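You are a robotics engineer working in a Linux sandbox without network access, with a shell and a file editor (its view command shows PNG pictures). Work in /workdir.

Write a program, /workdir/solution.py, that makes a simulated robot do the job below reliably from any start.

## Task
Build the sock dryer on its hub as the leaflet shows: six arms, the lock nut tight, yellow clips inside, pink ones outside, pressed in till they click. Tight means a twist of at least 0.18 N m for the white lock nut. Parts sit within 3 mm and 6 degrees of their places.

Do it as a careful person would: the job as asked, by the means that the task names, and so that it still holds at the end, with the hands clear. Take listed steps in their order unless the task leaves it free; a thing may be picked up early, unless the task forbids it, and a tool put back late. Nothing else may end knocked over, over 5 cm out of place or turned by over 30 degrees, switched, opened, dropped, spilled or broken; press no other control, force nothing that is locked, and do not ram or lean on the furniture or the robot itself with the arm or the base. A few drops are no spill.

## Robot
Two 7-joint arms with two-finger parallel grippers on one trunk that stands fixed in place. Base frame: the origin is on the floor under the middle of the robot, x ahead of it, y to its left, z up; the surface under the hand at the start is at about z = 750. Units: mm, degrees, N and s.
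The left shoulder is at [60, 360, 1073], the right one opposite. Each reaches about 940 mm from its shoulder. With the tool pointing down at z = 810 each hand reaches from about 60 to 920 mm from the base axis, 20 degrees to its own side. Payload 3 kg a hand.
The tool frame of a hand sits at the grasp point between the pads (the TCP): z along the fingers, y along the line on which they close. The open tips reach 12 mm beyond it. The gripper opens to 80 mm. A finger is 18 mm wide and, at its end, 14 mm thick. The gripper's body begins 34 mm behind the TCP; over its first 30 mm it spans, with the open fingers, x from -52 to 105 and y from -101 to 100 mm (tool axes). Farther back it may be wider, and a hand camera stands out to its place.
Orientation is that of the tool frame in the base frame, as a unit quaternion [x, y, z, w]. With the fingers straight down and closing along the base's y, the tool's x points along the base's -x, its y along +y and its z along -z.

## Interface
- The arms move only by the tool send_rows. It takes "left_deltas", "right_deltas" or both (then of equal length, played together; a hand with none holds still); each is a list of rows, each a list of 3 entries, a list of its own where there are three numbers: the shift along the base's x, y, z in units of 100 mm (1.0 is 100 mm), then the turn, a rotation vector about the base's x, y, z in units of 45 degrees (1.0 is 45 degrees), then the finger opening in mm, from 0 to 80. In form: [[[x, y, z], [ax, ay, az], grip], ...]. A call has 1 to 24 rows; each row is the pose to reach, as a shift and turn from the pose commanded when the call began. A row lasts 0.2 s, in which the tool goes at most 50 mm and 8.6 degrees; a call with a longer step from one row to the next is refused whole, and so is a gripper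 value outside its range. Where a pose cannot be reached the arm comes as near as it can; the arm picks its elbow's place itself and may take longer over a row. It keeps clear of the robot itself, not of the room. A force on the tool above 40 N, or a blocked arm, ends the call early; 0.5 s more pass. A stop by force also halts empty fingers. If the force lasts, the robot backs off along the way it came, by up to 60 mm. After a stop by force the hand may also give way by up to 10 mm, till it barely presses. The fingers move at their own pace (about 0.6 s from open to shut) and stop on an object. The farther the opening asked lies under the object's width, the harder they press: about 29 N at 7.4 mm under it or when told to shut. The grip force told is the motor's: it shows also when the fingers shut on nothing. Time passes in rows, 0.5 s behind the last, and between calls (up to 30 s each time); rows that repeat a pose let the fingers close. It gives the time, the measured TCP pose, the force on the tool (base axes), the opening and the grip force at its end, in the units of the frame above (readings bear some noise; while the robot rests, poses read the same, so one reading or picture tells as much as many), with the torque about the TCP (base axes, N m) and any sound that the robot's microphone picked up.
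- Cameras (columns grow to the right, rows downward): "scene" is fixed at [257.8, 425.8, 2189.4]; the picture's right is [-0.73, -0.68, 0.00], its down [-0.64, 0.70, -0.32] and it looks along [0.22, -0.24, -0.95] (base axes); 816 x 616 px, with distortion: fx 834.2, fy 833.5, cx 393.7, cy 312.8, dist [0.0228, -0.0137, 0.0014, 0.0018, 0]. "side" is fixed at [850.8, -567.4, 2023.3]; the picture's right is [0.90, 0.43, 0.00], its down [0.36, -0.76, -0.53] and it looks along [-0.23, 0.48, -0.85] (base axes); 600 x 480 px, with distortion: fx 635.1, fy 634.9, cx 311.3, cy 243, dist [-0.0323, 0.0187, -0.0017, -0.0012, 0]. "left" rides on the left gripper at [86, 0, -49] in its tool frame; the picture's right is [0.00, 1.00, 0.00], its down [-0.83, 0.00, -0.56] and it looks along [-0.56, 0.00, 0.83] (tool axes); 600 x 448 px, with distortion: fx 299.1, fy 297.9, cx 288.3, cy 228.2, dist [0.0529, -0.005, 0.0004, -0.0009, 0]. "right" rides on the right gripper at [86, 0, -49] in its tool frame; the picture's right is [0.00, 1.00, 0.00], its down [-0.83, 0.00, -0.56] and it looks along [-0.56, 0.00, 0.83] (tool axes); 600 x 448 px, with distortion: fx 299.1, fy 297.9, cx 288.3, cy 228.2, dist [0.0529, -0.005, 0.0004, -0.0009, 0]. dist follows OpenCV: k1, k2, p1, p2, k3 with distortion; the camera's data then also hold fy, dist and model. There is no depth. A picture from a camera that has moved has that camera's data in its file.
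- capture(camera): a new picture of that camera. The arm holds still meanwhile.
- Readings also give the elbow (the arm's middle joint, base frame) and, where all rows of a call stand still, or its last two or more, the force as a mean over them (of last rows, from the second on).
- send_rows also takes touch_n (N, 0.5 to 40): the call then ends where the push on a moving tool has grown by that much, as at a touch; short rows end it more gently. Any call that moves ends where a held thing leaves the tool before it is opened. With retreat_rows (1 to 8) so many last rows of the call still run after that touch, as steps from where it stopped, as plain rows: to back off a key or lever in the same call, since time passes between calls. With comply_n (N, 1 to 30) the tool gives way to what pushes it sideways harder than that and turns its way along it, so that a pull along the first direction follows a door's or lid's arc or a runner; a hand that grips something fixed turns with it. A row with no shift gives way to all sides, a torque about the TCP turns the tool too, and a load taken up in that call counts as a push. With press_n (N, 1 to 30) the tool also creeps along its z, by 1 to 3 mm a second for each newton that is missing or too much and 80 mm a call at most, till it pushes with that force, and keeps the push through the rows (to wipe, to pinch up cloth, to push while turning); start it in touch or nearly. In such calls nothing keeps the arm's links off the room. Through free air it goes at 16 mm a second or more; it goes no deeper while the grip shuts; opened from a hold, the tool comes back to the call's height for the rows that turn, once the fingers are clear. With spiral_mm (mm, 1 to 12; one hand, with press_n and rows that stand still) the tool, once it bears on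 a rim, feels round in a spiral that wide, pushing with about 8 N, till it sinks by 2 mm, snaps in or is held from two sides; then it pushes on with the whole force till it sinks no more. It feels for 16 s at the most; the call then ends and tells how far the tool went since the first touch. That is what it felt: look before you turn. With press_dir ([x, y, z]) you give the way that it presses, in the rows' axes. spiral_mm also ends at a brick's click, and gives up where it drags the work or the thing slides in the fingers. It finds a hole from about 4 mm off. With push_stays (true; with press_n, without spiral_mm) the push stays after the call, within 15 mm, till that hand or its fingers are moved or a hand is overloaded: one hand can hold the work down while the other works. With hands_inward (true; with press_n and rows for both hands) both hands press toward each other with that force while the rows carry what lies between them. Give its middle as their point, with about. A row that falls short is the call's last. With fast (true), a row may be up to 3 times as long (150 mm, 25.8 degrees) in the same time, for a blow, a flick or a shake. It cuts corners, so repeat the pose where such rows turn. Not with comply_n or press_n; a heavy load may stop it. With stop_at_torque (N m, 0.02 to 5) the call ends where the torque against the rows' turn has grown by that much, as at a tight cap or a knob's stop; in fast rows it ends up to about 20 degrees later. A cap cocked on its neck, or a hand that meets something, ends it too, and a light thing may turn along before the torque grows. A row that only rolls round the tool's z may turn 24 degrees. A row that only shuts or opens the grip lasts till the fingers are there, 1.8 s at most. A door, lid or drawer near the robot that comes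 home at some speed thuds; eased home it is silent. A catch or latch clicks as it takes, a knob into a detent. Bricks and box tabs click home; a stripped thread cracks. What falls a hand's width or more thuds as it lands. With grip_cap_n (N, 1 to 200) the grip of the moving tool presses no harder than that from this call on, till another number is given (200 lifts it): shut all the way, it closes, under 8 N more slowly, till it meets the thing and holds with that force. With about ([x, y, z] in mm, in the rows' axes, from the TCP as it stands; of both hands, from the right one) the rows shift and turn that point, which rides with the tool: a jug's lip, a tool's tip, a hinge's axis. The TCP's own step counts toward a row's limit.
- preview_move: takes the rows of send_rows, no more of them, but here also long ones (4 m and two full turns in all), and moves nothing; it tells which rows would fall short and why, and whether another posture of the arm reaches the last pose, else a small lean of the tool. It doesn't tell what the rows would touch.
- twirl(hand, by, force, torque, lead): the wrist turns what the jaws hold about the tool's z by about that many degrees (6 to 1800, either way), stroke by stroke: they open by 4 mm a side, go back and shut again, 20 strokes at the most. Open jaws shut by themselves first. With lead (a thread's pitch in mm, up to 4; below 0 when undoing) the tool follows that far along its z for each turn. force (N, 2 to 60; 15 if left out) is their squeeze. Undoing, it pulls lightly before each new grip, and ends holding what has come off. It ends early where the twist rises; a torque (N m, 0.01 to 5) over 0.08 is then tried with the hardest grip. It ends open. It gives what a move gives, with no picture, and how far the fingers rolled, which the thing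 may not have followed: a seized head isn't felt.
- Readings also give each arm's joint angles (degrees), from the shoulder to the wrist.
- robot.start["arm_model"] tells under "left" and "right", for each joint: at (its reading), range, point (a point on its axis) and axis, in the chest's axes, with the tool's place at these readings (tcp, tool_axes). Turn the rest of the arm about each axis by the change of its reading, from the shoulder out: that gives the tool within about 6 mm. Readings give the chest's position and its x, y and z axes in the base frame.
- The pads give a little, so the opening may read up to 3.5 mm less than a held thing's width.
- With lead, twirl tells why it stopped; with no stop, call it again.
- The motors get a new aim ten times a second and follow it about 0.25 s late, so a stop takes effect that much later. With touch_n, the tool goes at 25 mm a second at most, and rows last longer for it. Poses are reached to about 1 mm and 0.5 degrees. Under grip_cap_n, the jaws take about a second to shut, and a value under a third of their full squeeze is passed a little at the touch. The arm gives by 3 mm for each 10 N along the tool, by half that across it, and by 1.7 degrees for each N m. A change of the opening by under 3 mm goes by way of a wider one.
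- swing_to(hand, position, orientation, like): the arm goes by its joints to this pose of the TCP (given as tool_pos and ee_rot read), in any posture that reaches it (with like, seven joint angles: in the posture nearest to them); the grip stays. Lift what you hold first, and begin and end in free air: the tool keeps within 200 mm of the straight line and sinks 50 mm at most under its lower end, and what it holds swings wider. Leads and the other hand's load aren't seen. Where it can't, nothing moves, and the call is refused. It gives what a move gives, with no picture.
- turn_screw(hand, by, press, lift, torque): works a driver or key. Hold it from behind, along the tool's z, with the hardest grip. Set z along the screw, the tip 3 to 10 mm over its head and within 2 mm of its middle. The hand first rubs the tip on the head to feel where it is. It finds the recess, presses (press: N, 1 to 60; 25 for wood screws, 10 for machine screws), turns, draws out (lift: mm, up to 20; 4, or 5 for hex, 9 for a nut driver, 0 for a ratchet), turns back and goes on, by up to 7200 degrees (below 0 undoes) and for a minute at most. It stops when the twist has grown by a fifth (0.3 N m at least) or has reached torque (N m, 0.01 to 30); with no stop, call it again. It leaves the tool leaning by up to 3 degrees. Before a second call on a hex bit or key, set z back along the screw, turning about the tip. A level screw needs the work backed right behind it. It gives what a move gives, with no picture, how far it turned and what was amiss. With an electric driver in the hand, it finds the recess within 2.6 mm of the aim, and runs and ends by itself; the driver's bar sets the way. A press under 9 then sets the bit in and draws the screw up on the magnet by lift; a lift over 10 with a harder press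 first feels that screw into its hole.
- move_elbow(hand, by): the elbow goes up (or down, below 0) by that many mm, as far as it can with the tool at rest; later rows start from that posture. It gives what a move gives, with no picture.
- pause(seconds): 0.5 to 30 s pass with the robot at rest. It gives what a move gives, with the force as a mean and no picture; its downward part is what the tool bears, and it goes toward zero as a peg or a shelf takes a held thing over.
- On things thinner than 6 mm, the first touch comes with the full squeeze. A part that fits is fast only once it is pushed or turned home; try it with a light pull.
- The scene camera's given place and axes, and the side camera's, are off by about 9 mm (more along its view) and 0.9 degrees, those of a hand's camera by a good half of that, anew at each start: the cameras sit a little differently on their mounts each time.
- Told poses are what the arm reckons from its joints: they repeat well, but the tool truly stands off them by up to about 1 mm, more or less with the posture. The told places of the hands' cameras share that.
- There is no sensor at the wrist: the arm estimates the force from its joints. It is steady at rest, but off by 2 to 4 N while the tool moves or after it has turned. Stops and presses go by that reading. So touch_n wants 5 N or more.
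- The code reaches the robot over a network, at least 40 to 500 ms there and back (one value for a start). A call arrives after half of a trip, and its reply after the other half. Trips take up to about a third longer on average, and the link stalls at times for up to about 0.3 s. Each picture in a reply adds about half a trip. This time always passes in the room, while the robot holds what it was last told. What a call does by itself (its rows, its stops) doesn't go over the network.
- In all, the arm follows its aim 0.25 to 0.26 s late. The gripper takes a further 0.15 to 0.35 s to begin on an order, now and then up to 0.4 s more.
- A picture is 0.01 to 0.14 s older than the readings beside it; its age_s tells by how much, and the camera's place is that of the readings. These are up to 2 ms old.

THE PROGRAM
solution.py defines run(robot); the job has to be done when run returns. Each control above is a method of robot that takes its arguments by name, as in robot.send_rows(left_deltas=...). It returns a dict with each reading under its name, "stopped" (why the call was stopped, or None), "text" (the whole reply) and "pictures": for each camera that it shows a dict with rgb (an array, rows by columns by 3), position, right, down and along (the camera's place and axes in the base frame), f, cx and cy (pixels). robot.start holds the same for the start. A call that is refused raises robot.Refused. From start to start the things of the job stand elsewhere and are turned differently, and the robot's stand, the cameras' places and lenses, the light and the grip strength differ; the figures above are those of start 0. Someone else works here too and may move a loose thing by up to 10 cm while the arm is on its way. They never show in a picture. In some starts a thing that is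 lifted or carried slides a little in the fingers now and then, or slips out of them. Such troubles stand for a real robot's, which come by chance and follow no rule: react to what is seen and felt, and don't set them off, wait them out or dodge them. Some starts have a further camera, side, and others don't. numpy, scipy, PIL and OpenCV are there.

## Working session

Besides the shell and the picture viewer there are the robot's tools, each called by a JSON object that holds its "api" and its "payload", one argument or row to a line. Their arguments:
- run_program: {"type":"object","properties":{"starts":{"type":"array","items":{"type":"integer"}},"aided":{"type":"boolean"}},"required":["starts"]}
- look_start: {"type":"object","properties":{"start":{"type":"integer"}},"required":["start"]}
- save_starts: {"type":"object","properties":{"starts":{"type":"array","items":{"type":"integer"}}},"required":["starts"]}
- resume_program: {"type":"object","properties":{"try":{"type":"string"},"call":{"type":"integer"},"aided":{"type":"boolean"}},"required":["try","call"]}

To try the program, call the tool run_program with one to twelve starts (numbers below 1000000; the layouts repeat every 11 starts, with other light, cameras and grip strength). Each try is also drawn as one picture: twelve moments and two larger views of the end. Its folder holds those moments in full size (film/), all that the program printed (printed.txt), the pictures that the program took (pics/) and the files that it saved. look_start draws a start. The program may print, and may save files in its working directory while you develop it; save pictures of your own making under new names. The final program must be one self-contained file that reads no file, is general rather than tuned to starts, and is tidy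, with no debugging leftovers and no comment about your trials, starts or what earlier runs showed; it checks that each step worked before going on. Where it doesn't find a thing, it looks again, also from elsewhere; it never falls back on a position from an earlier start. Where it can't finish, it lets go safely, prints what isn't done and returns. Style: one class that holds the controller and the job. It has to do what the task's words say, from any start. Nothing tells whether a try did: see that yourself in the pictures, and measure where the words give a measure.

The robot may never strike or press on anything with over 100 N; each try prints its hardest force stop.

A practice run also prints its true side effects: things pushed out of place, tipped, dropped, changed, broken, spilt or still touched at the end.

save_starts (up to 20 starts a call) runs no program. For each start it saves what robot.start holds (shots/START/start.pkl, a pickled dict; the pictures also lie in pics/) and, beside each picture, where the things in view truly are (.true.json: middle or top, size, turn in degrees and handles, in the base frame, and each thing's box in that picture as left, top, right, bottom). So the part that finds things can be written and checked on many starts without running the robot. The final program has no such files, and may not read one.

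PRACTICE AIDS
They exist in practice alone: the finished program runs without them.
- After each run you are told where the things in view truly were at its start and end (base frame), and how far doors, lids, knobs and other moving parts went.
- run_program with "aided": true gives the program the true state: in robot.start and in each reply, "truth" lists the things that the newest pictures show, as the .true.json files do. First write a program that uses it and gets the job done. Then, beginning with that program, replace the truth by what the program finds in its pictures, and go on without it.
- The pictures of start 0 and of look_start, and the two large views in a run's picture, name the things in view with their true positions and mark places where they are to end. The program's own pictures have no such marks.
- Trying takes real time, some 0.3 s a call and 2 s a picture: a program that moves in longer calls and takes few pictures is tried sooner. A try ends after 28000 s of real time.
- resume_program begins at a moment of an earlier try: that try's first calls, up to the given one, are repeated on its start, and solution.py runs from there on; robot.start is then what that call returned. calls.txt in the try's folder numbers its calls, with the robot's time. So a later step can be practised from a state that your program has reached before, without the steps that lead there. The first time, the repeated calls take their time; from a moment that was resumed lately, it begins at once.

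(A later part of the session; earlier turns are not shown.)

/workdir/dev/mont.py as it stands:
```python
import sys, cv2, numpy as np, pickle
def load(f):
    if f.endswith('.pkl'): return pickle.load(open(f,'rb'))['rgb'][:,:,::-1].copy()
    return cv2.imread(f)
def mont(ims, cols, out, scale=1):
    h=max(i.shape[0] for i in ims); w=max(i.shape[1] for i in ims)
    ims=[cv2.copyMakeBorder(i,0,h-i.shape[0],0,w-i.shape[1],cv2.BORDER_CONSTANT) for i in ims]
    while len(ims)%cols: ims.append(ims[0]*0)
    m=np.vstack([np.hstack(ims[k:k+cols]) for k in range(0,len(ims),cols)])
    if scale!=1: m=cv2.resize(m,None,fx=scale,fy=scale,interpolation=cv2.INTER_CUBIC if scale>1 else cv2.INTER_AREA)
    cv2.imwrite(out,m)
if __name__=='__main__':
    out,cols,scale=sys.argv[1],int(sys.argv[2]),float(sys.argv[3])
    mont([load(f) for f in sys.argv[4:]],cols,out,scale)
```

View /workdir/runs/042_start95/film.png

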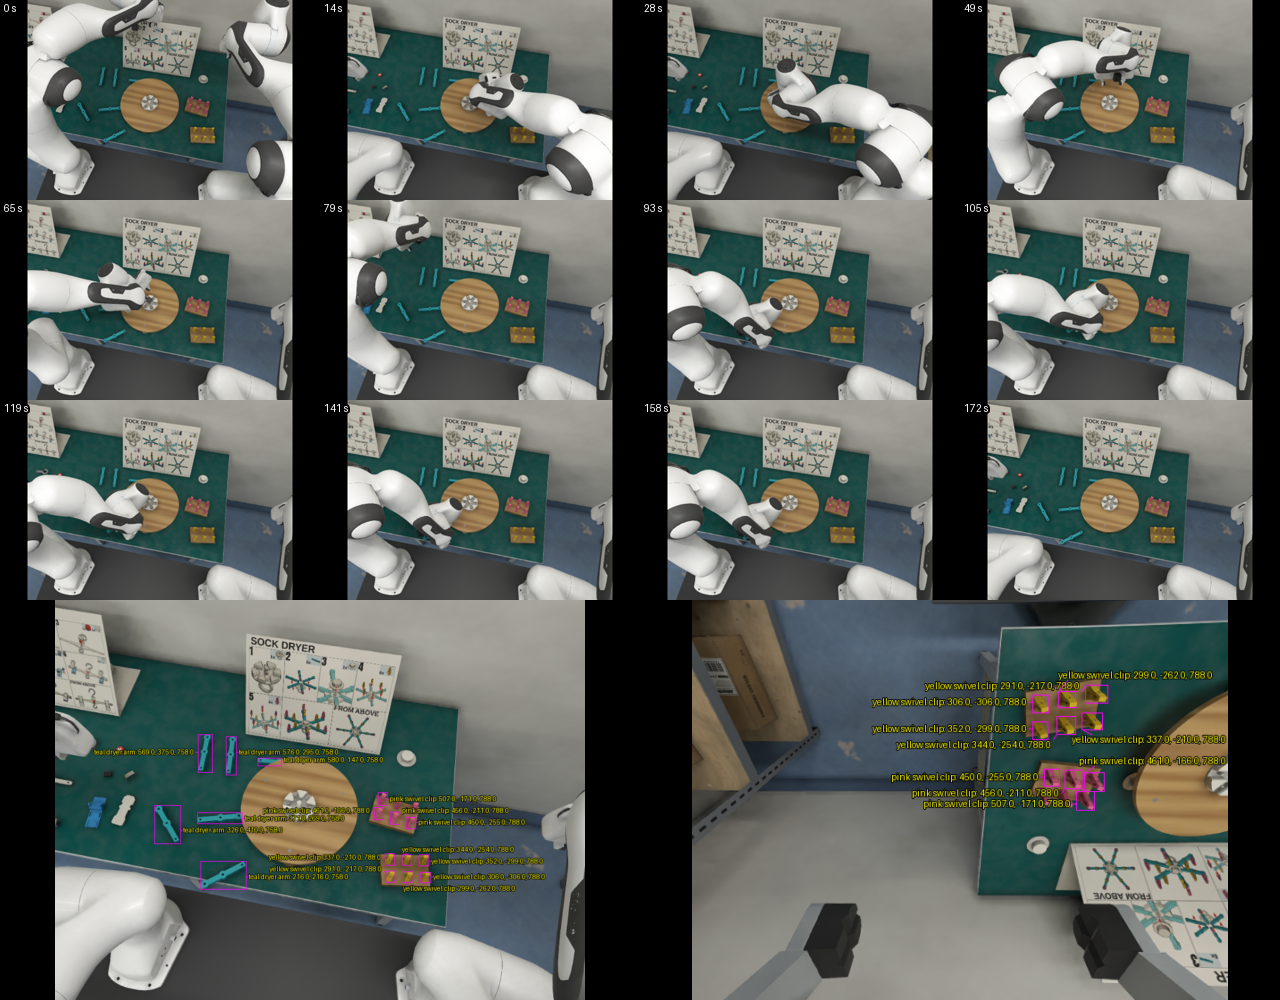

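```bash
cd /workdir && cat dev/lib.py dev/wrap.py dev/calls.py; python3 dev/calls.py runs/042_start95 33 41 2>&1 | cut -c1-260 | head -70
```

```text
import os; os.environ['OPENBLAS_NUM_THREADS']='1'
import pickle,sys,glob,json,time; sys.path.insert(0,'/workdir/dev')
for f in sorted(glob.glob('/workdir/src/*.py')): exec(compile(open(f).read(),f,'exec'))
from mont import mont
np.set_printoptions(suppress=True,linewidth=200,precision=2)
def overlay(shot,items,k=3,crop=None,raw=None):
    im=cv2.resize((shot.rgb if raw is None else raw).astype(np.uint8)[:,:,::-1].copy(),None,fx=k,fy=k,interpolation=cv2.INTER_CUBIC); al=[]
    for shape,pose in items:
        i,o=visible_edges(shape,apply(inverse(pose),shot.pose[:3,3])); uv=(project(shot,apply(pose,shape.points[i]))+.5)*k-.5; al.append(uv)
        for p in uv: cv2.circle(im,(int(p[0]*8),int(p[1]*8)),6,(0,0,255),-1,cv2.LINE_AA,3)
    if crop:
        c=(al[0].min(0)+al[0].max(0))/2; x=int(np.clip(c[0]-crop[0]/2,0,im.shape[1]-crop[0])); y=int(np.clip(c[1]-crop[1]/2,0,im.shape[0]-crop[1])); im=im[y:y+crop[1],x:x+crop[0]]
    return im
def truth(i):
    seen={}
    for f in glob.glob(f'/workdir/shots/{i}/pics/*.true.json'):
        for t in json.load(open(f))['things']: seen[(t['name'],tuple(t['centre']))]=t
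    return list(seen.values())
def records(folder):
    out=[]
    with open(folder+'/record.pk','rb') as f:
        while True:
            try: out.append(pickle.load(f))
            except Exception: return out
def decode(r):
    return {**r,'pictures':{c:{**p,'rgb':cv2.imdecode(p['rgb'],1)} for c,p in r['pictures'].items()}}
class End(BaseException): pass
class Replay:
    class Refused(Exception): pass
    def __init__(self,folder,stop=10**9):
        self.rec=records(folder); self.start=decode(self.rec[0][2]); self.count=0; self.stop=stop
    def __getattr__(self,name):
        def call(**kw):
            self.count+=1
            if self.count>=min(len(self.rec),self.stop+1): raise End('end of record')
            n,k,r=self.rec[self.count]
            if n!=name: raise End(f'diverged at {self.count}: {name} vs {n}')
            if 'refused' in r: raise self.Refused(r['refused'])
            return decode(r)
        return call
def _log(self,*a): print("[%d]"%getattr(self.robot,'count',0),*[round(float(x),2) if isinstance(x,(float,np.floating)) else x for x in a])
SockDryerJob.log=_log
def label(im,t):
    im=im.copy(); cv2.putText(im,str(t),(5,22),0,.7,(0,0,0),4); cv2.putText(im,str(t),(5,22),0,.7,(0,255,255),1); return im
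def calib(folder):
    """The job after prepare(), cached."""
    f=folder+'/calib.pk'
    if not os.path.exists(f):
        job=SockDryerJob(Replay(folder)); job.log=lambda *a:None; job.prepare()
        pickle.dump(dict(jig=job.jig,leaflet=job.leaflet,hands=[{k:getattr(h,k) for k in ('casts','offset','bias','mount','camera','calibrated')} for h in job.hands]),open(f,'wb'))
    c=pickle.load(open(f,'rb')); job=SockDryerJob(Replay(folder)); job.jig,job.leaflet=c['jig'],c['leaflet']
    for h,d in zip(job.hands,c['hands']): vars(h).update(d)
    return job
def shot_at(job,i):
    R=job.robot.rec; assert R[i][0]=='capture',R[i][0]
    j=i
    while R[j][0]=='capture' or 'refused' in R[j][2] or 'time_s' not in R[j][2]: j-=1
    job.reading=R[j][2]; job.robot.count=i-1
    return job.snap(job.hands[R[i][1]['camera']=='right'])
_w=open('/workdir/dev/wrap.py').read(); exec("import pickle as _pickle, io as _io, base64 as _b64, zlib as _zlib\n"+_w[_w.index('def _shared'):_w.index('_seen =')])
def states(folder): return {int(l.split()[0]):l.split()[1] for l in open(folder+'/states.txt')}
_rep={}
def job_at(folder,i,after=False):
    """The job at the last checkpoint before call i (or the first after), on a replay."""
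    S=states(folder); k=min(n for n in S if n>=i) if after else max(n for n in S if n<i)
    r=_rep.get(folder) or _rep.setdefault(folder,Replay(folder)); r.count=k; return _load(S[k],r)


# ---- development only
import pickle as _pickle, time as _time, traceback as _tb, io as _io, base64 as _b64, zlib as _zlib
np.set_printoptions(suppress=True, linewidth=220, precision=2)
_LIMIT = dict(time=3000, idle=25, stop=None)
import builtins as _bi
def print(*a):
    with open("log.txt", "a") as f: _bi.print(*a, file=f)
    if str(a[0]).startswith(("Not done", "The sock", "Traceback", "wall", "dev abort")): _bi.print(*a)
class _Abort(BaseException): pass
def _log(self, *a):
    print("[%d %.0fs]" % (getattr(self.robot, "count", 0), self.reading["time_s"]), *[round(float(x), 2) if isinstance(x, (float, np.floating)) else x for x in a])
def _shared():
    t = {"k" + n: k for n, k in KINDS.items()}
    t.update({"s%s%d" % (n, i): s for n, k in KINDS.items() for i, s in enumerate(k.sites)})
    return t
def _dump(job):
    ids = {id(v): k for k, v in _shared().items()}
    class P(_pickle.Pickler):
        def persistent_id(self, o): return ids.get(id(o))
    f = _io.BytesIO(); d = {k: v for k, v in vars(job).items() if k not in ("robot", "latest", "log")}
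    d["reading"] = {k: v for k, v in job.reading.items() if k not in ("pictures", "truth", "arm_model")}
    P(f).dump(d)
    return _b64.b64encode(_zlib.compress(f.getvalue())).decode()
def _load(text, robot):
    class U(_pickle.Unpickler):
        def persistent_load(self, k): return _shared()[k]
    job = SockDryerJob.__new__(SockDryerJob); vars(job).update(U(_io.BytesIO(_zlib.decompress(_b64.b64decode(text)))).load())
    job.robot = robot
    return job
_seen = dict(best=0, idle=0)
def _checkpoint(self):
    with open("states.txt", "a") as f: f.write("%d %s\n" % (self.robot.count, _dump(self)))
    n = sum(s.part is not None for s in self.seats) + self.corrections
    _seen.update(idle=0 if n > _seen["best"] else _seen["idle"] + 1, best=max(n, _seen["best"]))
    if self.reading["time_s"] > _LIMIT["time"] or _seen["idle"] > _LIMIT["idle"] or _LIMIT["stop"] and _LIMIT["stop"](self, n): raise _Abort("dev abort at %d mounted" % n)
SockDryerJob.log, SockDryerJob.checkpoint = _log, _checkpoint
class Recorder:
    def __init__(self, robot):
        self._r, self.start, self.Refused, self.count = robot, robot.start, robot.Refused, 0
        self._f = open("record.pk", "wb"); self._put("start", {}, robot.start)
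    def _put(self, name, kw, r):
        r = dict(r)
        r["pictures"] = {c: {**p, "rgb": cv2.imencode(".png", np.ascontiguousarray(p["rgb"]), [cv2.IMWRITE_PNG_COMPRESSION, 1])[1]} for c, p in (r.get("pictures") or {}).items()}
        _pickle.dump((name, kw, r), self._f); self._f.flush()
    def __getattr__(self, name):
        def call(**kw):
            self.count += 1
            try: r = getattr(self._r, name)(**kw)
            except self.Refused as e:
                self._put(name, kw, {"refused": str(e)}); raise
            self._put(name, kw, r)
            skip = ("left_", "right_", "chest", "time_s", "stops so far", "left joints", "right joints", "stopped")
            extra = [l for l in r["text"].split("\n") if not l.startswith(skip)]
            if name != "capture" and (extra or r["stopped"]): print("    [%d] %s:" % (self.count, name), (r["stopped"] or "").split(";")[0], "|", " | ".join(extra)[:300])
            return r
        return call
_run = globals().get("run")
def run(robot):
    t = _time.time()
    try: _run(Recorder(robot))
    except _Abort as e: print(e)
    except Exception: print(_tb.format_exc())
    print("wall", round(_time.time() - t), "cpu", round(_time.process_time()))
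exec(open('/workdir/dev/lib.py').read())
R=records(sys.argv[1])
for i in range(int(sys.argv[2]),int(sys.argv[3])+1):
    n,k,r=R[i]
    if n=='capture': continue
    h=k.get('hand') or ('left' if 'left_deltas' in k else 'right'); d=k.get(h+'_deltas')
    if 'refused' in r: print(i,n,r); continue
    print(i,n[:6],h[0],'t%.1f'%r['time_s'],*((len(d),(np.array(d[-1][0])*100).round(),(np.array(d[-1][1])*45).round(),round(d[-1][2])) if d else ()),'->',np.array(r[h+'_tool_pos']).round(1),'F',r[h+'_ft_force'],'o',r[h+'_opening'],'J',np.array(r[h+'_joint angles']).round().astype(int),r.get('heard',''))
33 send_r l t87.1 16 [-414. -175. -181.] [36.  3. 68.] 30 -> [224.  203.3 801.8] F [0.7, 2.3, 3.0] o 30.4 J [ 37   5   8 163  -5  46   0] 
35 send_r l t90.9 9 [-14.  19. -34.] [-0. -0. -1.] 0 -> [209.8 221.4 766.7] F [-1.4, -0.1, -1.7] o 13.3 J [ 37  12   6 165  -9  37   1] 
36 send_r l t92.8 6 [ 10. -14.  33.] [-0. -0. -0.] 0 -> [221.  207.2 801. ] F [-1.6, 0.5, -3.7] o 13.3 J [ 37   4   8 164  -5  46  -1] 
37 send_r l t94.7 9 [ 105. -102.   85.] [ 0. -0. 19.] 0 -> [244.3 181.1 880. ] F [-5.2, 1.4, -0.4] o 13.3 J [ 36  -6   8 157   0  64  -2] 
38 send_r l t96.1 4 [-24.  26. -79.] [-1. -1. -4.] 0 -> [220.9 207.6 801.9] F [-2.0, 3.5, 8.5] o 13.3 J [ 36   4   9 165  -5  45   0] 
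39 send_r l t98.0 9 [ 105. -102.   85.] [ 0. -0. 19.] 0 -> [244.1 181.4 879.4] F [-5.6, 4.0, 2.5] o 13.3 J [ 36  -6   9 157   0  65  -1] 
40 send_r l t99.5 4 [-24.  26. -78.] [-2. -1. -5.] 0 -> [221.3 206.6 801.4] F [0.0, 1.1, 1.6] o 13.3 J [ 35   4  10 164  -5  45   0] 
41 send_r l t101.5 9 [ 105. -102.   85.] [ 0. -0. 19.] 0 -> [243.5 181.2 878.8] F [-4.8, 4.3, 1.1] o 13.3 J [ 35  -6  10 157   0  64  -1] 
```

```bash
cd /workdir && cat src/d_kin.py; grep -n "    def \|^def \|^class " src/e_job.py
```

```text
# ---------------------------------------------------------------- the robot's arms

def make_chain(start, hand):
    model = start["arm_model"][hand]
    chest, tool = shift(*start["chest position"]), shift(*model["tcp"])
    chest[:3, :3], tool[:3, :3] = np.transpose(start["chest axes"]), np.transpose(model["tool_axes"])
    return SimpleNamespace(at=np.array(model["at"]), limits=np.array(model["range"]), tool=chest @ tool,
                           points=apply(chest, model["point"]), axes=unit(model["axis"] @ chest[:3, :3].T))


def forward(chain, joints):
    """Tool axes, tool place, joint places and joint axes for each row of joint angles."""
    rotation, offset = np.tile(np.eye(3), (len(joints), 1, 1)), np.zeros((len(joints), 3))
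    points, axes = [], []
    for point, axis, angles in zip(chain.points, chain.axes, np.radians(joints - chain.at).T):
        points.append(rotation @ point + offset)
        axes.append(rotation @ axis)
        cross, angles = np.cross(np.eye(3), axis), angles[:, None, None]
        rotation = rotation @ (np.eye(3) + np.sin(angles) * cross + (1 - np.cos(angles)) * (cross @ cross))
        offset = points[-1] - rotation @ point
    return rotation @ chain.tool[:3, :3], rotation @ chain.tool[:3, 3] + offset, np.stack(points, 1), np.stack(axes, 1)


def heading(pose):
    """The turn about the vertical of a tool that points more or less down."""
    return np.degrees(np.arctan2(-pose[..., 1, 0] - pose[..., 0, 1], pose[..., 1, 1] - pose[..., 0, 0]))


def postures(chain, poses, spare=1.0):
    """Joint angles for tool poses, elbow up, and which of them are reached with room to spare."""
    poses = np.array(poses)
    low = chain.limits[:, 0] + [5, 5, 5, 28, 5, 36, 5] + spare * np.array([5, 5, 5, 16, 5, 12, 18])
    high = chain.limits[:, 1] - 5 - spare * np.array([5, 5, 5, 3, 5, 8, 18])
    sense, middle = np.sign(chain.axes[0, 2]), chain.limits[6].mean()
    wrist = poses[:, :3, 3] - 200 * poses[:, :3, 2] - chain.points[0]
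    around = np.degrees(np.arctan2(wrist[:, 1], wrist[:, 0]))
    joints = np.tile([0.0, 25, 0, 105, 0, 50, 0], (len(poses), 1))
    joints[:, 0], joints[:, 6] = sense * around, middle + wrap(sense * (around - heading(poses)) - middle)
    for step in range(24):
        axes, place, points, directions = forward(chain, joints)
        twist = np.cross(axes, poses[:, :3, :3], axis=1).sum(2) / 2
        error = np.c_[(poses[:, :3, 3] - place) / 300, twist]
        slopes = np.concatenate([np.cross(directions, place[:, None] - points) / 300, directions], 2)
        pull = np.diag([0, 0, 0.05 if step < 14 else 0, 0, 0, 0, 0])
        change = np.linalg.solve(slopes @ slopes.transpose(0, 2, 1) + pull + 0.002 * np.eye(7),
                                 slopes @ error[..., None] - (np.radians(joints) @ pull)[..., None])[..., 0]
        change /= np.maximum(np.abs(change).max(1, keepdims=True) / 0.4, 1)
        joints = joints + np.degrees(change)
        free = middle + wrap(joints[:, 6] - middle)
        joints = np.clip(joints, low, high)
        if step < 12:
            joints[:, 6] = free
    aligned = np.einsum("nij,nij->n", axes, poses[:, :3, :3]) > 2.99
    return joints, aligned & (np.linalg.norm(error, axis=1) < 0.002) & (np.abs(joints[:, 2]) < 25)


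def between(a, b, share):
    """A pose part of the way from a to b."""
    return a @ from_vector(share * to_vector(inverse(a) @ b))


def box_distance(points, boxes):
    """The least distance from points to boxes; below zero if one lies inside."""
    if not len(points):
        return np.inf
    beyond = np.maximum(boxes[:, :1] - points, points - boxes[:, 1:])
    return float((np.linalg.norm(np.maximum(beyond, 0), axis=2) + np.minimum(beyond.max(2), 0)).min())


def box_points(boxes, count=2):
    """A lattice of points in each box; the least of them are its corners."""
    return boxes[:, :1] + box(*[np.linspace(0, 1, count)] * 3) * (boxes[:, 1:] - boxes[:, :1])


def shares(distance, angle, pace=45.0):
    """How much of a move is done after each row; a longer one begins and ends at half speed."""
    count = int(np.ceil(max(distance / pace, angle / 7.4)))
    return np.r_[(np.arange(count) + 0.5) / count, 1] if count > 1 else [1.0]


def within_reach(chain, pose):
    """The pose, drawn toward or away from the shoulder till the arm is neither stretched nor folded."""
    _, shoulder, _, elbow, _, wrist, flange = chain.points
    span = np.linalg.norm(elbow - shoulder) + np.linalg.norm(wrist - elbow) - 8
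    for _ in range(3):
        out = apply(pose, (0, 0, (wrist - chain.tool[:3, 3]) @ chain.tool[:3, 2])) - shoulder
        along = out @ pose[:3, 2]
        across = np.linalg.norm(out - along * pose[:3, 2]) - np.linalg.norm(np.cross(flange - wrist, chain.axes[6]))
        length = np.hypot(along, across)
        pose = shift(*(np.clip(length, 0.42 * span, span) - length) * unit(out[:2])) @ pose
    return pose


def route(chain, start, end, joints, goal):
    """Rows along a straight line, the tool turning as it would if the joints went evenly to their goal."""
    def poses(steps):
        frames = np.tile(np.eye(4), (len(steps), 1, 1))
        frames[:, :3, :3] = forward(chain, joints + np.outer(steps, goal - joints))[0]
        frames = frames @ [between(frames[0].T @ start, frames[-1].T @ end, step) for step in steps]
        frames[:, :3, 3] = start[:3, 3] + np.outer(steps, (end - start)[:3, 3])
        return frames

    rough = poses(np.linspace(0, 1, 7))
    angle = 6.2 * max(gap(a, b)[1] for a, b in zip(rough, rough[1:]))
    return [within_reach(chain, pose) for pose in poses([0, *shares(gap(start, end)[0], angle, 44)])]


def limb_centres(chain, joints):
    """Centres of balls of LIMB_RADIUS that cover the wrist and the forearm."""
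    _, _, points, axes = forward(chain, joints)
    wrist, back = points[:, 5], unit(points[:, 3] - points[:, 5])
    return np.stack([wrist + along * back + aside * axes[:, 5]
                     for along, aside in ((0, 0), (0, 65), (0, -65), (90, 65), (90, -65), (180, 0), (270, 0))], 1)


def racked(part):
    """Whether a clip stands in a hole of its rack."""
    return bool(part.kind.stands) and part.pose[2, 2] > 0.98 and abs(part.pose[2, 3] - TABLE_Z - RACK_TOP) < 3


def support(part):
    """The height of what a part rests on."""
    return TABLE_Z + RACK_TOP if racked(part) else max(apply(part.pose, part.kind.shape.points)[:, 2].min(), TABLE_Z)


def grasps(kind, pose, floor, choice):
    """The ways to grip a part that lies at this pose, from a PLAIN, USUAL or TIGHT choice.

    Each has the tool's pose, the way out from it, and hold: the part's pose in the shut hand."""
    for place, sign in product(kind.sites, (1, -1)):
        closing, centre = sign * pose[:3, :3] @ place.axis, shift(*apply(pose, place.point))
        slope = 90 - angle_between(closing, (0, 0, 1))
        if abs(slope) > 46 or place.width > 70 or centre[2, 3] < floor + place.over or choice is PLAIN and place.cost:
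            continue
        down, level = unit(closing[2] * closing - [0, 0, 1]), np.eye(4)
        level[:3, :3] = np.c_[np.cross(closing, down), closing, down]
        pitches = [0] + [side * pitch for pitch in choice.pitches if pitch <= place.lean for side in (1, -1)]
        twists = [(0, 0)] + [(side * skew, 0) for skew in choice.skews if skew <= place.skew for side in (1, -1)]
        if choice is not PLAIN:
            twists += [(0, roll) for roll in (place.rolls if abs(slope) < 10 or place.play else [slope])]
        for pitch, (skew, roll) in product(pitches, twists):
            slant, askew = np.radians(np.abs([pitch, skew]))
            opening = min(80, (place.width + place.slack) / np.cos(askew) + (24 - place.play) * np.tan(askew))
            square = level @ turn("y", pitch) @ inverse(PAD)
            tool = level @ turn("x", roll) @ inverse(level) @ square
            lowest = apply(centre @ tool, box((-9, 9), (-opening / 2 - 14, opening / 2 + 14), [12]))[:, 2].min()
            raised = centre @ shift(z=max(9 * (np.cos(slant) + np.sin(slant) - 1), floor + place.over - lowest))
            shut = raised @ turn("z", np.clip(skew, -place.play, place.play)) @ square
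            tool = raised @ turn("z", skew) @ tool
            if (raised - centre)[2, 3] < 11.5:
                yield SimpleNamespace(pose=tool, hold=inverse(shut) @ pose, opening=opening, site=place,
                                      twist=abs(skew) + abs(roll), way=(tool @ APPROACH - tool)[:3, 3],
                                      seats=place.seats and not roll and not (kind is KINDS["nut"] and pitch),
                                      cost=place.cost + 0.4 * abs(pitch) + 0.012 * pitch ** 2 + 1.2 * abs(skew)
                                      + 4 * abs(roll) + abs(slope - roll) * (abs(slope) > 10))


def takeovers(kind, hold, width):
    """The grasps, in a part's frame, by which a second hand can take it out of this hold and then mount it."""
    first = hand_boxes(width + 14)
    for grasp in grasps(kind, np.eye(4), 0, USUAL):
        if grasp.seats and not grasp.twist and not grasp.site.play and (hold @ grasp.pose)[2, 2] < 0.35:
            second, room = hand_boxes(grasp.opening), 30.0
            for pose in (hold @ grasp.pose @ shift(z=-back) for back in (0, 30, 60, 100)):
                if room > 6:
                    room = min(room, box_distance(apply(pose, np.vstack(box_points(second, 6))), first),
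                               box_distance(apply(inverse(pose), np.vstack(box_points(first, 6))), second))
            if room > 6:
                grasp.cost += 3 * max(20 - room, 0)
                yield grasp


def pushes(kind, pose, floor):
    """The ways to push a lying part across or along: the point touched, at the fingertips' height, the direction."""
    for place, sign in product(kind.sites, (1, -1)):
        direction = sign * pose[:3, :3] @ place.axis
        if abs(direction[2]) < 0.3:
            direction = unit(direction * [1, 1, 0])
            yield np.r_[(apply(pose, place.point) - direction * place.width / 2)[:2], floor + place.over + 1], direction


def pokes(kind, pose, floor):
    """Like pushes, but from every side against the top of a part, which tips over one that leans on something."""
    points = apply(pose, kind.shape.cloud)
    level = max(points[:, 2].max() - 16, floor + 4.5)
    top = points[points[:, 2] > level]
    for angle in range(0, 360, 30):
        frame = shift(*top.mean(0)[:2], level) @ turn("z", angle)
        ahead, aside, _ = apply(inverse(frame), top).T
        yield apply(frame, (ahead[np.abs(aside) < 15].min(initial=0), 0, 0)), frame[:3, 0]


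def pushing(touch, direction):
    """Tool poses, turned and leaning every way, whose shut fingertips bear on a point along a direction."""
    tools = np.array([turn("z", yaw) @ DOWN @ turn("y", pitch) @ turn("x", roll)
                      for yaw, pitch, roll in product(range(0, 360, 20), range(-36, 37, 12), (-14, 0, 14))])
    tips = box((-9, 9), (-14, 14), (0, 12)) @ tools[:, :3, :3].transpose(0, 2, 1)
    tools[:, :3, 3] = touch - (tips @ direction).max(1)[:, None] * direction
    tools[:, 2, 3] -= tips[..., 2].min(1)
    return tools


def pushed(kind, pose, touch, push):
    """About where a push at one point leaves a part."""
    lever = (touch - apply(pose, kind.middle)) * [1, 1, 0]
    angle = np.degrees(np.arctan2(np.cross(lever, push)[2], kind.size[0] ** 2 / 14 + lever @ lever))
    return shift(*touch + push) @ turn("z", angle) @ shift(*-touch) @ pose
5:class SockDryerJob:
10:    def __init__(self, robot):
27:    def call(self, control, **arguments):
34:    def tool(self, hand):
39:    def force(self, hand):
42:    def opening(self, hand):
45:    def joints(self, hand):
48:    def move(self, hand, *steps, pace=45.0, **options):
69:    def set_fingers(self, hand, opening):
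76:    def take_stock(self, hand):
82:    def travel(self, hand, target, grip=None):
109:    def tangled(self, hand):
114:    def untangle(self, hand):
127:    def raise_elbow(self, hand):
135:    def park(self, *hands):
143:    def check_load(self, hand):
153:    def obstacles(self, *but):
163:    def headroom(self, points):
170:    def room(self, pose, opening, cloud, load=None):
183:    def failures(self, hand, poses):
194:    def effort(self, hand, poses, ways, openings, cloud, spare=1.0):
220:    def snap(self, hand):
237:    def place_shot(hand, shot):
241:    def views(self, hand, point, distance, pitches=(-20, 0, 15), rolls=(0,)):
255:    def find_jig(self):
282:    def calibrate(self, hand):
314:    def loose(self, kind=None):
318:    def missing(self, kind):
321:    def add(self, kind, pose, seen_from, astray=False):
326:    def forget(self, part, *places):
333:    def floor(self, point):
337:    def cover(self, shot, shape, pose, but=None):
351:    def notice(self, shot, target=None):
378:    def unexplained(self, shot, kind, but=None):
388:    def discover(self, shot, kind):
392:        def fresh(pose, share):
401:        def accept(pose):
420:    def sightings(self, shot, kind):
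433:    def examine(self, kind, point, known=None):
448:        def judge(guess):
465:    def look(self, point, distances=(340,), earlier=()):
470:        def drawback(hand, pose):
487:    def around(self, radius, angles):
490:    def search(self):
513:    def way_out(self, part, grasp, others):
522:        def under(offset):
538:    def picks(self, part, choice, seating=True):
553:    def carries(self, picks, goals, spare=1.0):
580:    def rests(self, kind, seats):
594:    def plan(self, kind, parts, choice=USUAL):
614:    def meetings(self, giver):
634:    def shoves(self, part, blind):
641:        def drawback(after):
667:    def seat_pose(self, seat):
671:    def open_seats(self, kind):
679:    def see_hub(self, shot):
689:    def see_mounted(self, shot, seat):
710:    def see_nut(self, shot, nut):
721:    def see_loose(self, hand, part, planned):
734:    def see_load(self, hand, shot):
746:        def best(guesses, coarse=()):
766:    def see_goal(self, shot, goal):
776:    def inspect(self):
792:    def strays(self, hub):
798:    def crooked(self, limit):
805:    def grip(self, hand, grasp, pose, touch=9):
812:    def check_grip(self, hand, grasp, pose):
817:    def withdraw(self, hand, grasp, pose, reason=None):
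825:    def pick_up(self, pick):
846:    def hand_over(self, giver, pick):
867:    def mountable(part):
872:    def put_down(self, hand, goal, yaw):
898:    def insert(self, hand, start, target, goal):
900:        def height():
905:        def press(**options):
923:    def let_go(self, hand):
931:    def deliver(self, plan):
948:    def tighten(self, hand, seat):
972:    def return_to_nut(self):
986:    def swing_arm(self, seat, where):
1001:    def straighten(self, finished):
1015:    def press_home(self, clip, seat):
1029:    def bring(self, kind, parts):
1044:    def shove(self, parts, blind=False):
1063:    def lay_down(self, hand):
1083:    def carry_on(self, hand):
1103:    def prepare(self):
1121:    def mount(self, kind):
1143:    def step(self):
1163:    def build(self):
1184:    def report(self):
1192:def run(robot):
```

```bash
cd /workdir && sed -n 1,254p src/e_job.py | grep -v '#DEV'
```

```text
# ---------------------------------------------------------------- the controller and the job

class SockDryerJob:
    """Drives the two hands, keeps track of the parts and builds the dryer.

    A step that does not work out raises RuntimeError; the job then frees the hands and plans anew."""

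    def __init__(self, robot):
        self.robot, self.reading, self.heard = robot, robot.start, ""
        self.jig = self.hub = self.leaflet = None
        self.hands, self.parts, self.leads, self.mishaps = [], [], [], []
        self.rack_holes, self.bare_spots = [], []
        self.seats, self.stage, self.corrections = make_seats(), KINDS["arm"], 0
        self.surveyed = self.tight = False
        for name, side in HANDS.items():
            hand = SimpleNamespace(name=name, chain=make_chain(robot.start, name), grip=80.0, load=None, casts=[],
                                   rest=shift(270, 460 * side, FREE_Z + 160) @ DOWN, parked=False, idle=np.zeros(3),
                                   offset=np.zeros(3), bias=np.zeros(3), mount=np.eye(4), calibrated=False, stuck=False)
            hand.aim = self.tool(hand)
            hand.camera = inverse(hand.aim) @ make_shot(robot.start["pictures"][name]).told
            self.hands.append(hand)

    # ------------------------------------------------------------ moving

    def call(self, control, **arguments):
        try:
            self.reading = getattr(self.robot, control)(**arguments)
        except self.robot.Refused as refusal:
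            raise RuntimeError(f"{control} was refused: {refusal}") from refusal
        self.heard += str(self.reading.get("heard", ""))

    def tool(self, hand):
        pose = shift(*self.reading[hand.name + "_tool_pos"] + hand.offset)
        pose[:3, :3] = Rotation.from_quat(self.reading[hand.name + "_ee_rot"]).as_matrix()
        return pose

    def force(self, hand):
        return np.array(self.reading[hand.name + "_ft_force"])

    def opening(self, hand):
        return self.reading[hand.name + "_opening"]

    def joints(self, hand):
        return np.array(self.reading[hand.name + "_joint angles"])

    def move(self, hand, *steps, pace=45.0, **options):
        """Plays steps, each a pose to go straight to or an opening. Tells whether it got to the end."""
        rows, pose, grip = [], hand.aim, hand.grip
        for step in steps:
            if np.ndim(step):
                rows += [(between(pose, step, share), grip) for share in shares(*gap(pose, step), pace)]
                pose = step
            else:
                grip = float(step)
                rows.append((pose, grip))
        for first in range(0, len(rows), 24):
            deltas = [[((pose - hand.aim)[:3, 3] / 100).tolist(),
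                       (to_vector(pose @ inverse(hand.aim))[3:] / 45).tolist(), grip]
                      for pose, grip in rows[first:first + 24]]
            self.call("send_rows", **{hand.name + "_deltas": deltas}, **options)
            hand.aim, hand.grip = rows[first:first + 24][-1]
            if self.reading["stopped"] or "out of reach" in self.reading["text"]:
                self.take_stock(hand)
                return False
        return True

    def set_fingers(self, hand, opening):
        """Opens or shuts the fingers, which may begin late, and waits for them."""
        for _ in range(4):
            squeezing = self.reading[hand.name + "_finger_force"] > 15
            if abs(self.opening(hand) - opening) > 2 and not (squeezing and opening == 0):
                self.move(hand, opening)

    def take_stock(self, hand):
        """Takes the hand as it now stands for the start of the next rows."""
        hand.aim = self.tool(hand)
        squeezing = self.reading[hand.name + "_finger_force"] > 5
        hand.grip = 0.0 if squeezing else float(np.clip(self.opening(hand), 0, 80))

    def travel(self, hand, target, grip=None):
        """Goes to a pose by the lowest way that is clear, the other hand out of the way unless it holds a part."""
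        if target is not hand.rest:
            self.park(*(other for other in self.hands if other is not hand and not other.load))
        nearby = np.all(np.array(gap(hand.aim, target)) < (60, 30))
        if self.tangled(hand) and not nearby:
            self.untangle(hand)
        hand.parked, hand.grip = False, hand.grip if grip is None else float(grip)
        goal = self.joints(hand) if nearby else postures(hand.chain, [target], 0)[0][0]
        cloud, width = self.obstacles(), max(hand.grip, self.opening(hand))
        for height in np.arange(min(hand.aim[2, 3], target[2, 3], FREE_Z), FREE_Z + 20, 15):
            start, end = (shift(z=max(height - pose[2, 3], 0)) @ pose for pose in (hand.aim, target))
            path = route(hand.chain, start, end, self.joints(hand), goal)
            if self.leaflet is None or all(self.room(pose, width, cloud, hand.load) > 16 for pose in path):
                break
        path = [hand.aim] + path[int(height <= hand.aim[2, 3]):] + [target]
        arrived = self.move(hand, *path[1:])
        self.check_load(hand)
        if not arrived and max(gap(hand.aim, target)) > 3:
            reason = self.reading["stopped"] or "out of reach"
            self.mishaps.append((hand.name, target))
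            passed = path[:max(1, np.argmin([sum(gap(hand.aim, pose)) for pose in path]))]
            self.move(hand, *passed[:-4:-1])
            hand.stuck = reason == "out of reach"
            raise RuntimeError(f"the {hand.name} hand did not get through: {reason}")
        self.raise_elbow(hand)

    def tangled(self, hand):
        """Whether the arm has got stuck, or its elbow or wrist has flipped out of the posture that plans take."""
        joints = self.joints(hand)
        return hand.stuck or abs(joints[2]) > 100 or abs(joints[4]) > 150 or joints[5] < 0

    def untangle(self, hand):
        """Goes straight up, and from there by the joints to the rest pose."""
        self.move(hand, within_reach(hand.chain, shift(z=max(FREE_Z + 60 - hand.aim[2, 3], 0)) @ hand.aim))
        hand.stuck = False
        if hand.aim[2, 3] > FREE_Z - 40:
            with suppress(RuntimeError):
                self.call("swing_to", hand=hand.name, position=(hand.rest[:3, 3] - hand.offset).tolist(),
                          orientation=Rotation.from_matrix(hand.rest[:3, :3]).as_quat().tolist(),
                          like=postures(hand.chain, [hand.rest], 0)[0][0].tolist())
            self.take_stock(hand)

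    def raise_elbow(self, hand):
        """Undoes the sideways drift of the elbow, which the plans take to be up."""
        joints = np.vstack([postures(hand.chain, [hand.aim], 0)[0], self.joints(hand)])
        best, elbow = forward(hand.chain, joints)[2][:, 3]
        if np.linalg.norm(best - elbow) > 120 and best[2] > elbow[2] + 30 and not self.tangled(hand):
            self.call("move_elbow", hand=hand.name, by=float(best[2] - elbow[2]))

    def park(self, *hands):
        for hand in hands:
            if not hand.parked:
                self.travel(hand, hand.rest)
                if self.tangled(hand):
                    self.untangle(hand)
                hand.parked = True

    def check_load(self, hand):
        """Notices from the fingers that what they held is gone."""
        part = hand.load
        if part and self.opening(hand) < part.grasp.site.width - 8:
            hand.load = None
            self.forget(part, (part.pose + hand.aim)[:3, 3] / 2, hand.aim[:3, 3])
            raise RuntimeError(f"the {part.kind.name} slipped out of the {hand.name} hand")

    # ------------------------------------------------------------ keeping clear

    def obstacles(self, *but):
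        """Points all over the stand, the leaflet, the parts and the tops of the racks."""
        clouds, left_out = [np.zeros((1, 3))], {id(part) for part in but}
        if self.leaflet is not None:
            clouds += [apply(self.jig, JIG.cloud), apply(self.jig, LEGS.cloud), apply(self.leaflet, LEAFLET.cloud)]
        parts = [part for part in self.parts if id(part) not in left_out and part.hold is None]
        clouds += [apply(part.pose, part.kind.shape.cloud) for part in parts]
        holes = self.rack_holes + [part.pose for part in parts if racked(part)]
        return np.vstack(clouds + [apply(pose, patch(20, 0, 8)) for pose in holes])

    def headroom(self, points):
        """How far each point lies off the bench, the stand's top and the leaflet."""
        x, y, z = np.moveaxis(apply(inverse(self.jig), points), -1, 0)
        out, faces = np.hypot(x, y) - JIG_RADIUS, LEAFLET.planes[0]
        leaflet = (apply(inverse(self.leaflet), points) @ faces[:, :3].T + faces[:, 3]).max(-1)
        return np.min([z + JIG_HEIGHT, np.max([out, z, -JIG_THICKNESS - z], 0), leaflet - 5], 0)

    def room(self, pose, opening, cloud, load=None):
        """How near the hand at this pose, or its load, comes to anything; 30 stands for far."""
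        least = 30.0
        bodies = [(pose, hand_boxes(opening))] + ([(pose @ load.hold, load.kind.shape.boxes)] if load else [])
        for frame, boxes in bodies:
            local = (cloud - frame[:3, 3]) @ frame[:3, :3]
            near = np.all((local > boxes.min((0, 1)) - 20) & (local < boxes.max((0, 1)) + 20), 1)
            over = self.headroom(apply(frame, box_points(boxes))).min(1)
            if frame is pose:
                over[:6] += 8  # fingertips are meant to come close to what a part lies on
            least = min(least, box_distance(local[near], boxes), over.min())
        return least

    def failures(self, hand, poses):
        """How often the hand has failed at each of these poses, or at the stop before it.

        A failure of either hand with only the fingers placed alike counts a little less."""
        counts, stages = np.zeros(len(poses)), np.array([poses, poses @ APPROACH])
        for name, pose in self.mishaps:
            unlike = np.abs(stages - pose) * [1, 1, 1, 0.01]
            fingers = (unlike[0, :, :, 3].max(1) < 0.06) & (np.abs(poses[:, :3, 1] @ pose[:3, 1]) > 0.97)
            counts += np.maximum((name == hand.name) * (unlike.max((2, 3)).min(0) < 0.15), 0.75 * fingers)
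        return counts

    def effort(self, hand, poses, ways, openings, cloud, spare=1.0):
        """What it costs to come in to each pose along its way (infinite if it cannot be done), and the joints."""
        joints, reached = postures(hand.chain, poses, spare)
        centres = limb_centres(hand.chain, joints)
        limbs = np.minimum(cKDTree(cloud).query(centres, distance_upper_bound=100)[0], self.headroom(centres)).min(1)
        other = self.hands[hand is self.hands[0]]
        ends = np.concatenate([centres[:, :1], np.array(poses)[:, None, :3, 3]], 1)
        apart = np.min([np.linalg.norm((ends - point)[..., :2], axis=2).min(1)
                        for point in (other.rest[:3, 3], other.chain.points[0])], 0)
        costs = (0.4 * np.maximum(65 - joints[:, 3], 0) + 0.3 * np.maximum(np.abs(joints[:, 4]) - 50, 0)
                 + 0.3 * np.maximum(np.abs(joints[:, 6] + 35) - 100, 0) + np.maximum(LIMB_RADIUS + 15 - limbs, 0)
                 + 0.2 * np.maximum(400 - apart, 0))
        costs[~reached | (limbs < LIMB_RADIUS) | (apart < 310)] = np.inf
        failures = self.failures(hand, np.array(poses))
        costs += np.where(failures < 3, 45 * failures, np.inf)
        for k in np.flatnonzero(np.isfinite(costs)):
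            offsets = list(np.linspace(np.zeros(3), ways[k], 1 + int(np.linalg.norm(ways[k]) / 12)))
            offsets += [ways[k] + (0, 0, up) for up in (18, 36, 54) if poses[k][2, 3] + up < self.jig[2, 3] + 20]
            room = 30.0
            while offsets and room >= 2 * spare:
                room = min(room, self.room(shift(*offsets.pop(0)) @ poses[k], openings[k], cloud))
            costs[k] += 4 * max(8 - room, 0) if room >= 2 * spare else np.inf
        return costs, joints

    # ------------------------------------------------------------ looking

    def snap(self, hand):
        """A picture from the hand at rest in free air; its camera's pose also tells the tool's best."""
        shot = make_shot(self.robot.capture(camera=hand.name)["pictures"][hand.name])
        self.place_shot(hand, shot)
        on_wood = False
        if hand.calibrated:
            hand.aim = shot.tool
            shot.stand, shot.leaflet = shadow(shot, STAND, self.jig), shadow(shot, LEAFLET, self.leaflet)
            on_wood = cv2.erode(shot.stand, np.ones((9, 9), np.uint8)) > 0
        hand.casts.append(colour_cast(shot))
        add_masks(shot, [np.median(each[np.isfinite(each)]) if np.isfinite(each).any() else 0.0
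                         for each in np.transpose(hand.casts)], on_wood)
        fingers = SimpleNamespace(solids=box_points(hand_boxes(self.opening(hand) + 4)[:6]))
        shot.hidden = shot.fingers = silhouette(shot, fingers, shot.tool, 2 if hand.calibrated else 25)
        return shot

    @staticmethod
    def place_shot(hand, shot):
        told = shift(*hand.offset - hand.bias) @ shot.told
        shot.pose, shot.tool = told @ hand.mount, told @ inverse(hand.camera)

    def views(self, hand, point, distance, pitches=(-20, 0, 15), rolls=(0,)):
        """Costs, joints and tool poses of the views of a point that the hand can take, the best first."""
        ahead = shift(*-apply(hand.camera, (0, 0, distance)))
        leans = list(product(range(0, 360, 30), pitches, rolls))
        poses = [shift(*point) @ turn("z", yaw) @ DOWN @ turn("y", pitch) @ turn("x", roll) @ ahead
                 for yaw, pitch, roll in leans]
        cloud = self.obstacles()
        costs, joints = self.effort(hand, poses, np.zeros((len(poses), 3)), [80] * len(poses), cloud)
        costs += 0.1 * np.abs(joints - self.joints(hand))[:, 6] + 0.3 * np.abs(leans)[:, 1:].sum(1) + 10 * hand.parked
        return [(costs[k], joints[k], poses[k]) for k in np.argsort(costs)
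                if np.isfinite(costs[k]) and self.room(poses[k], 80, cloud) > 20]

    # ------------------------------------------------------------ finding the hub
```

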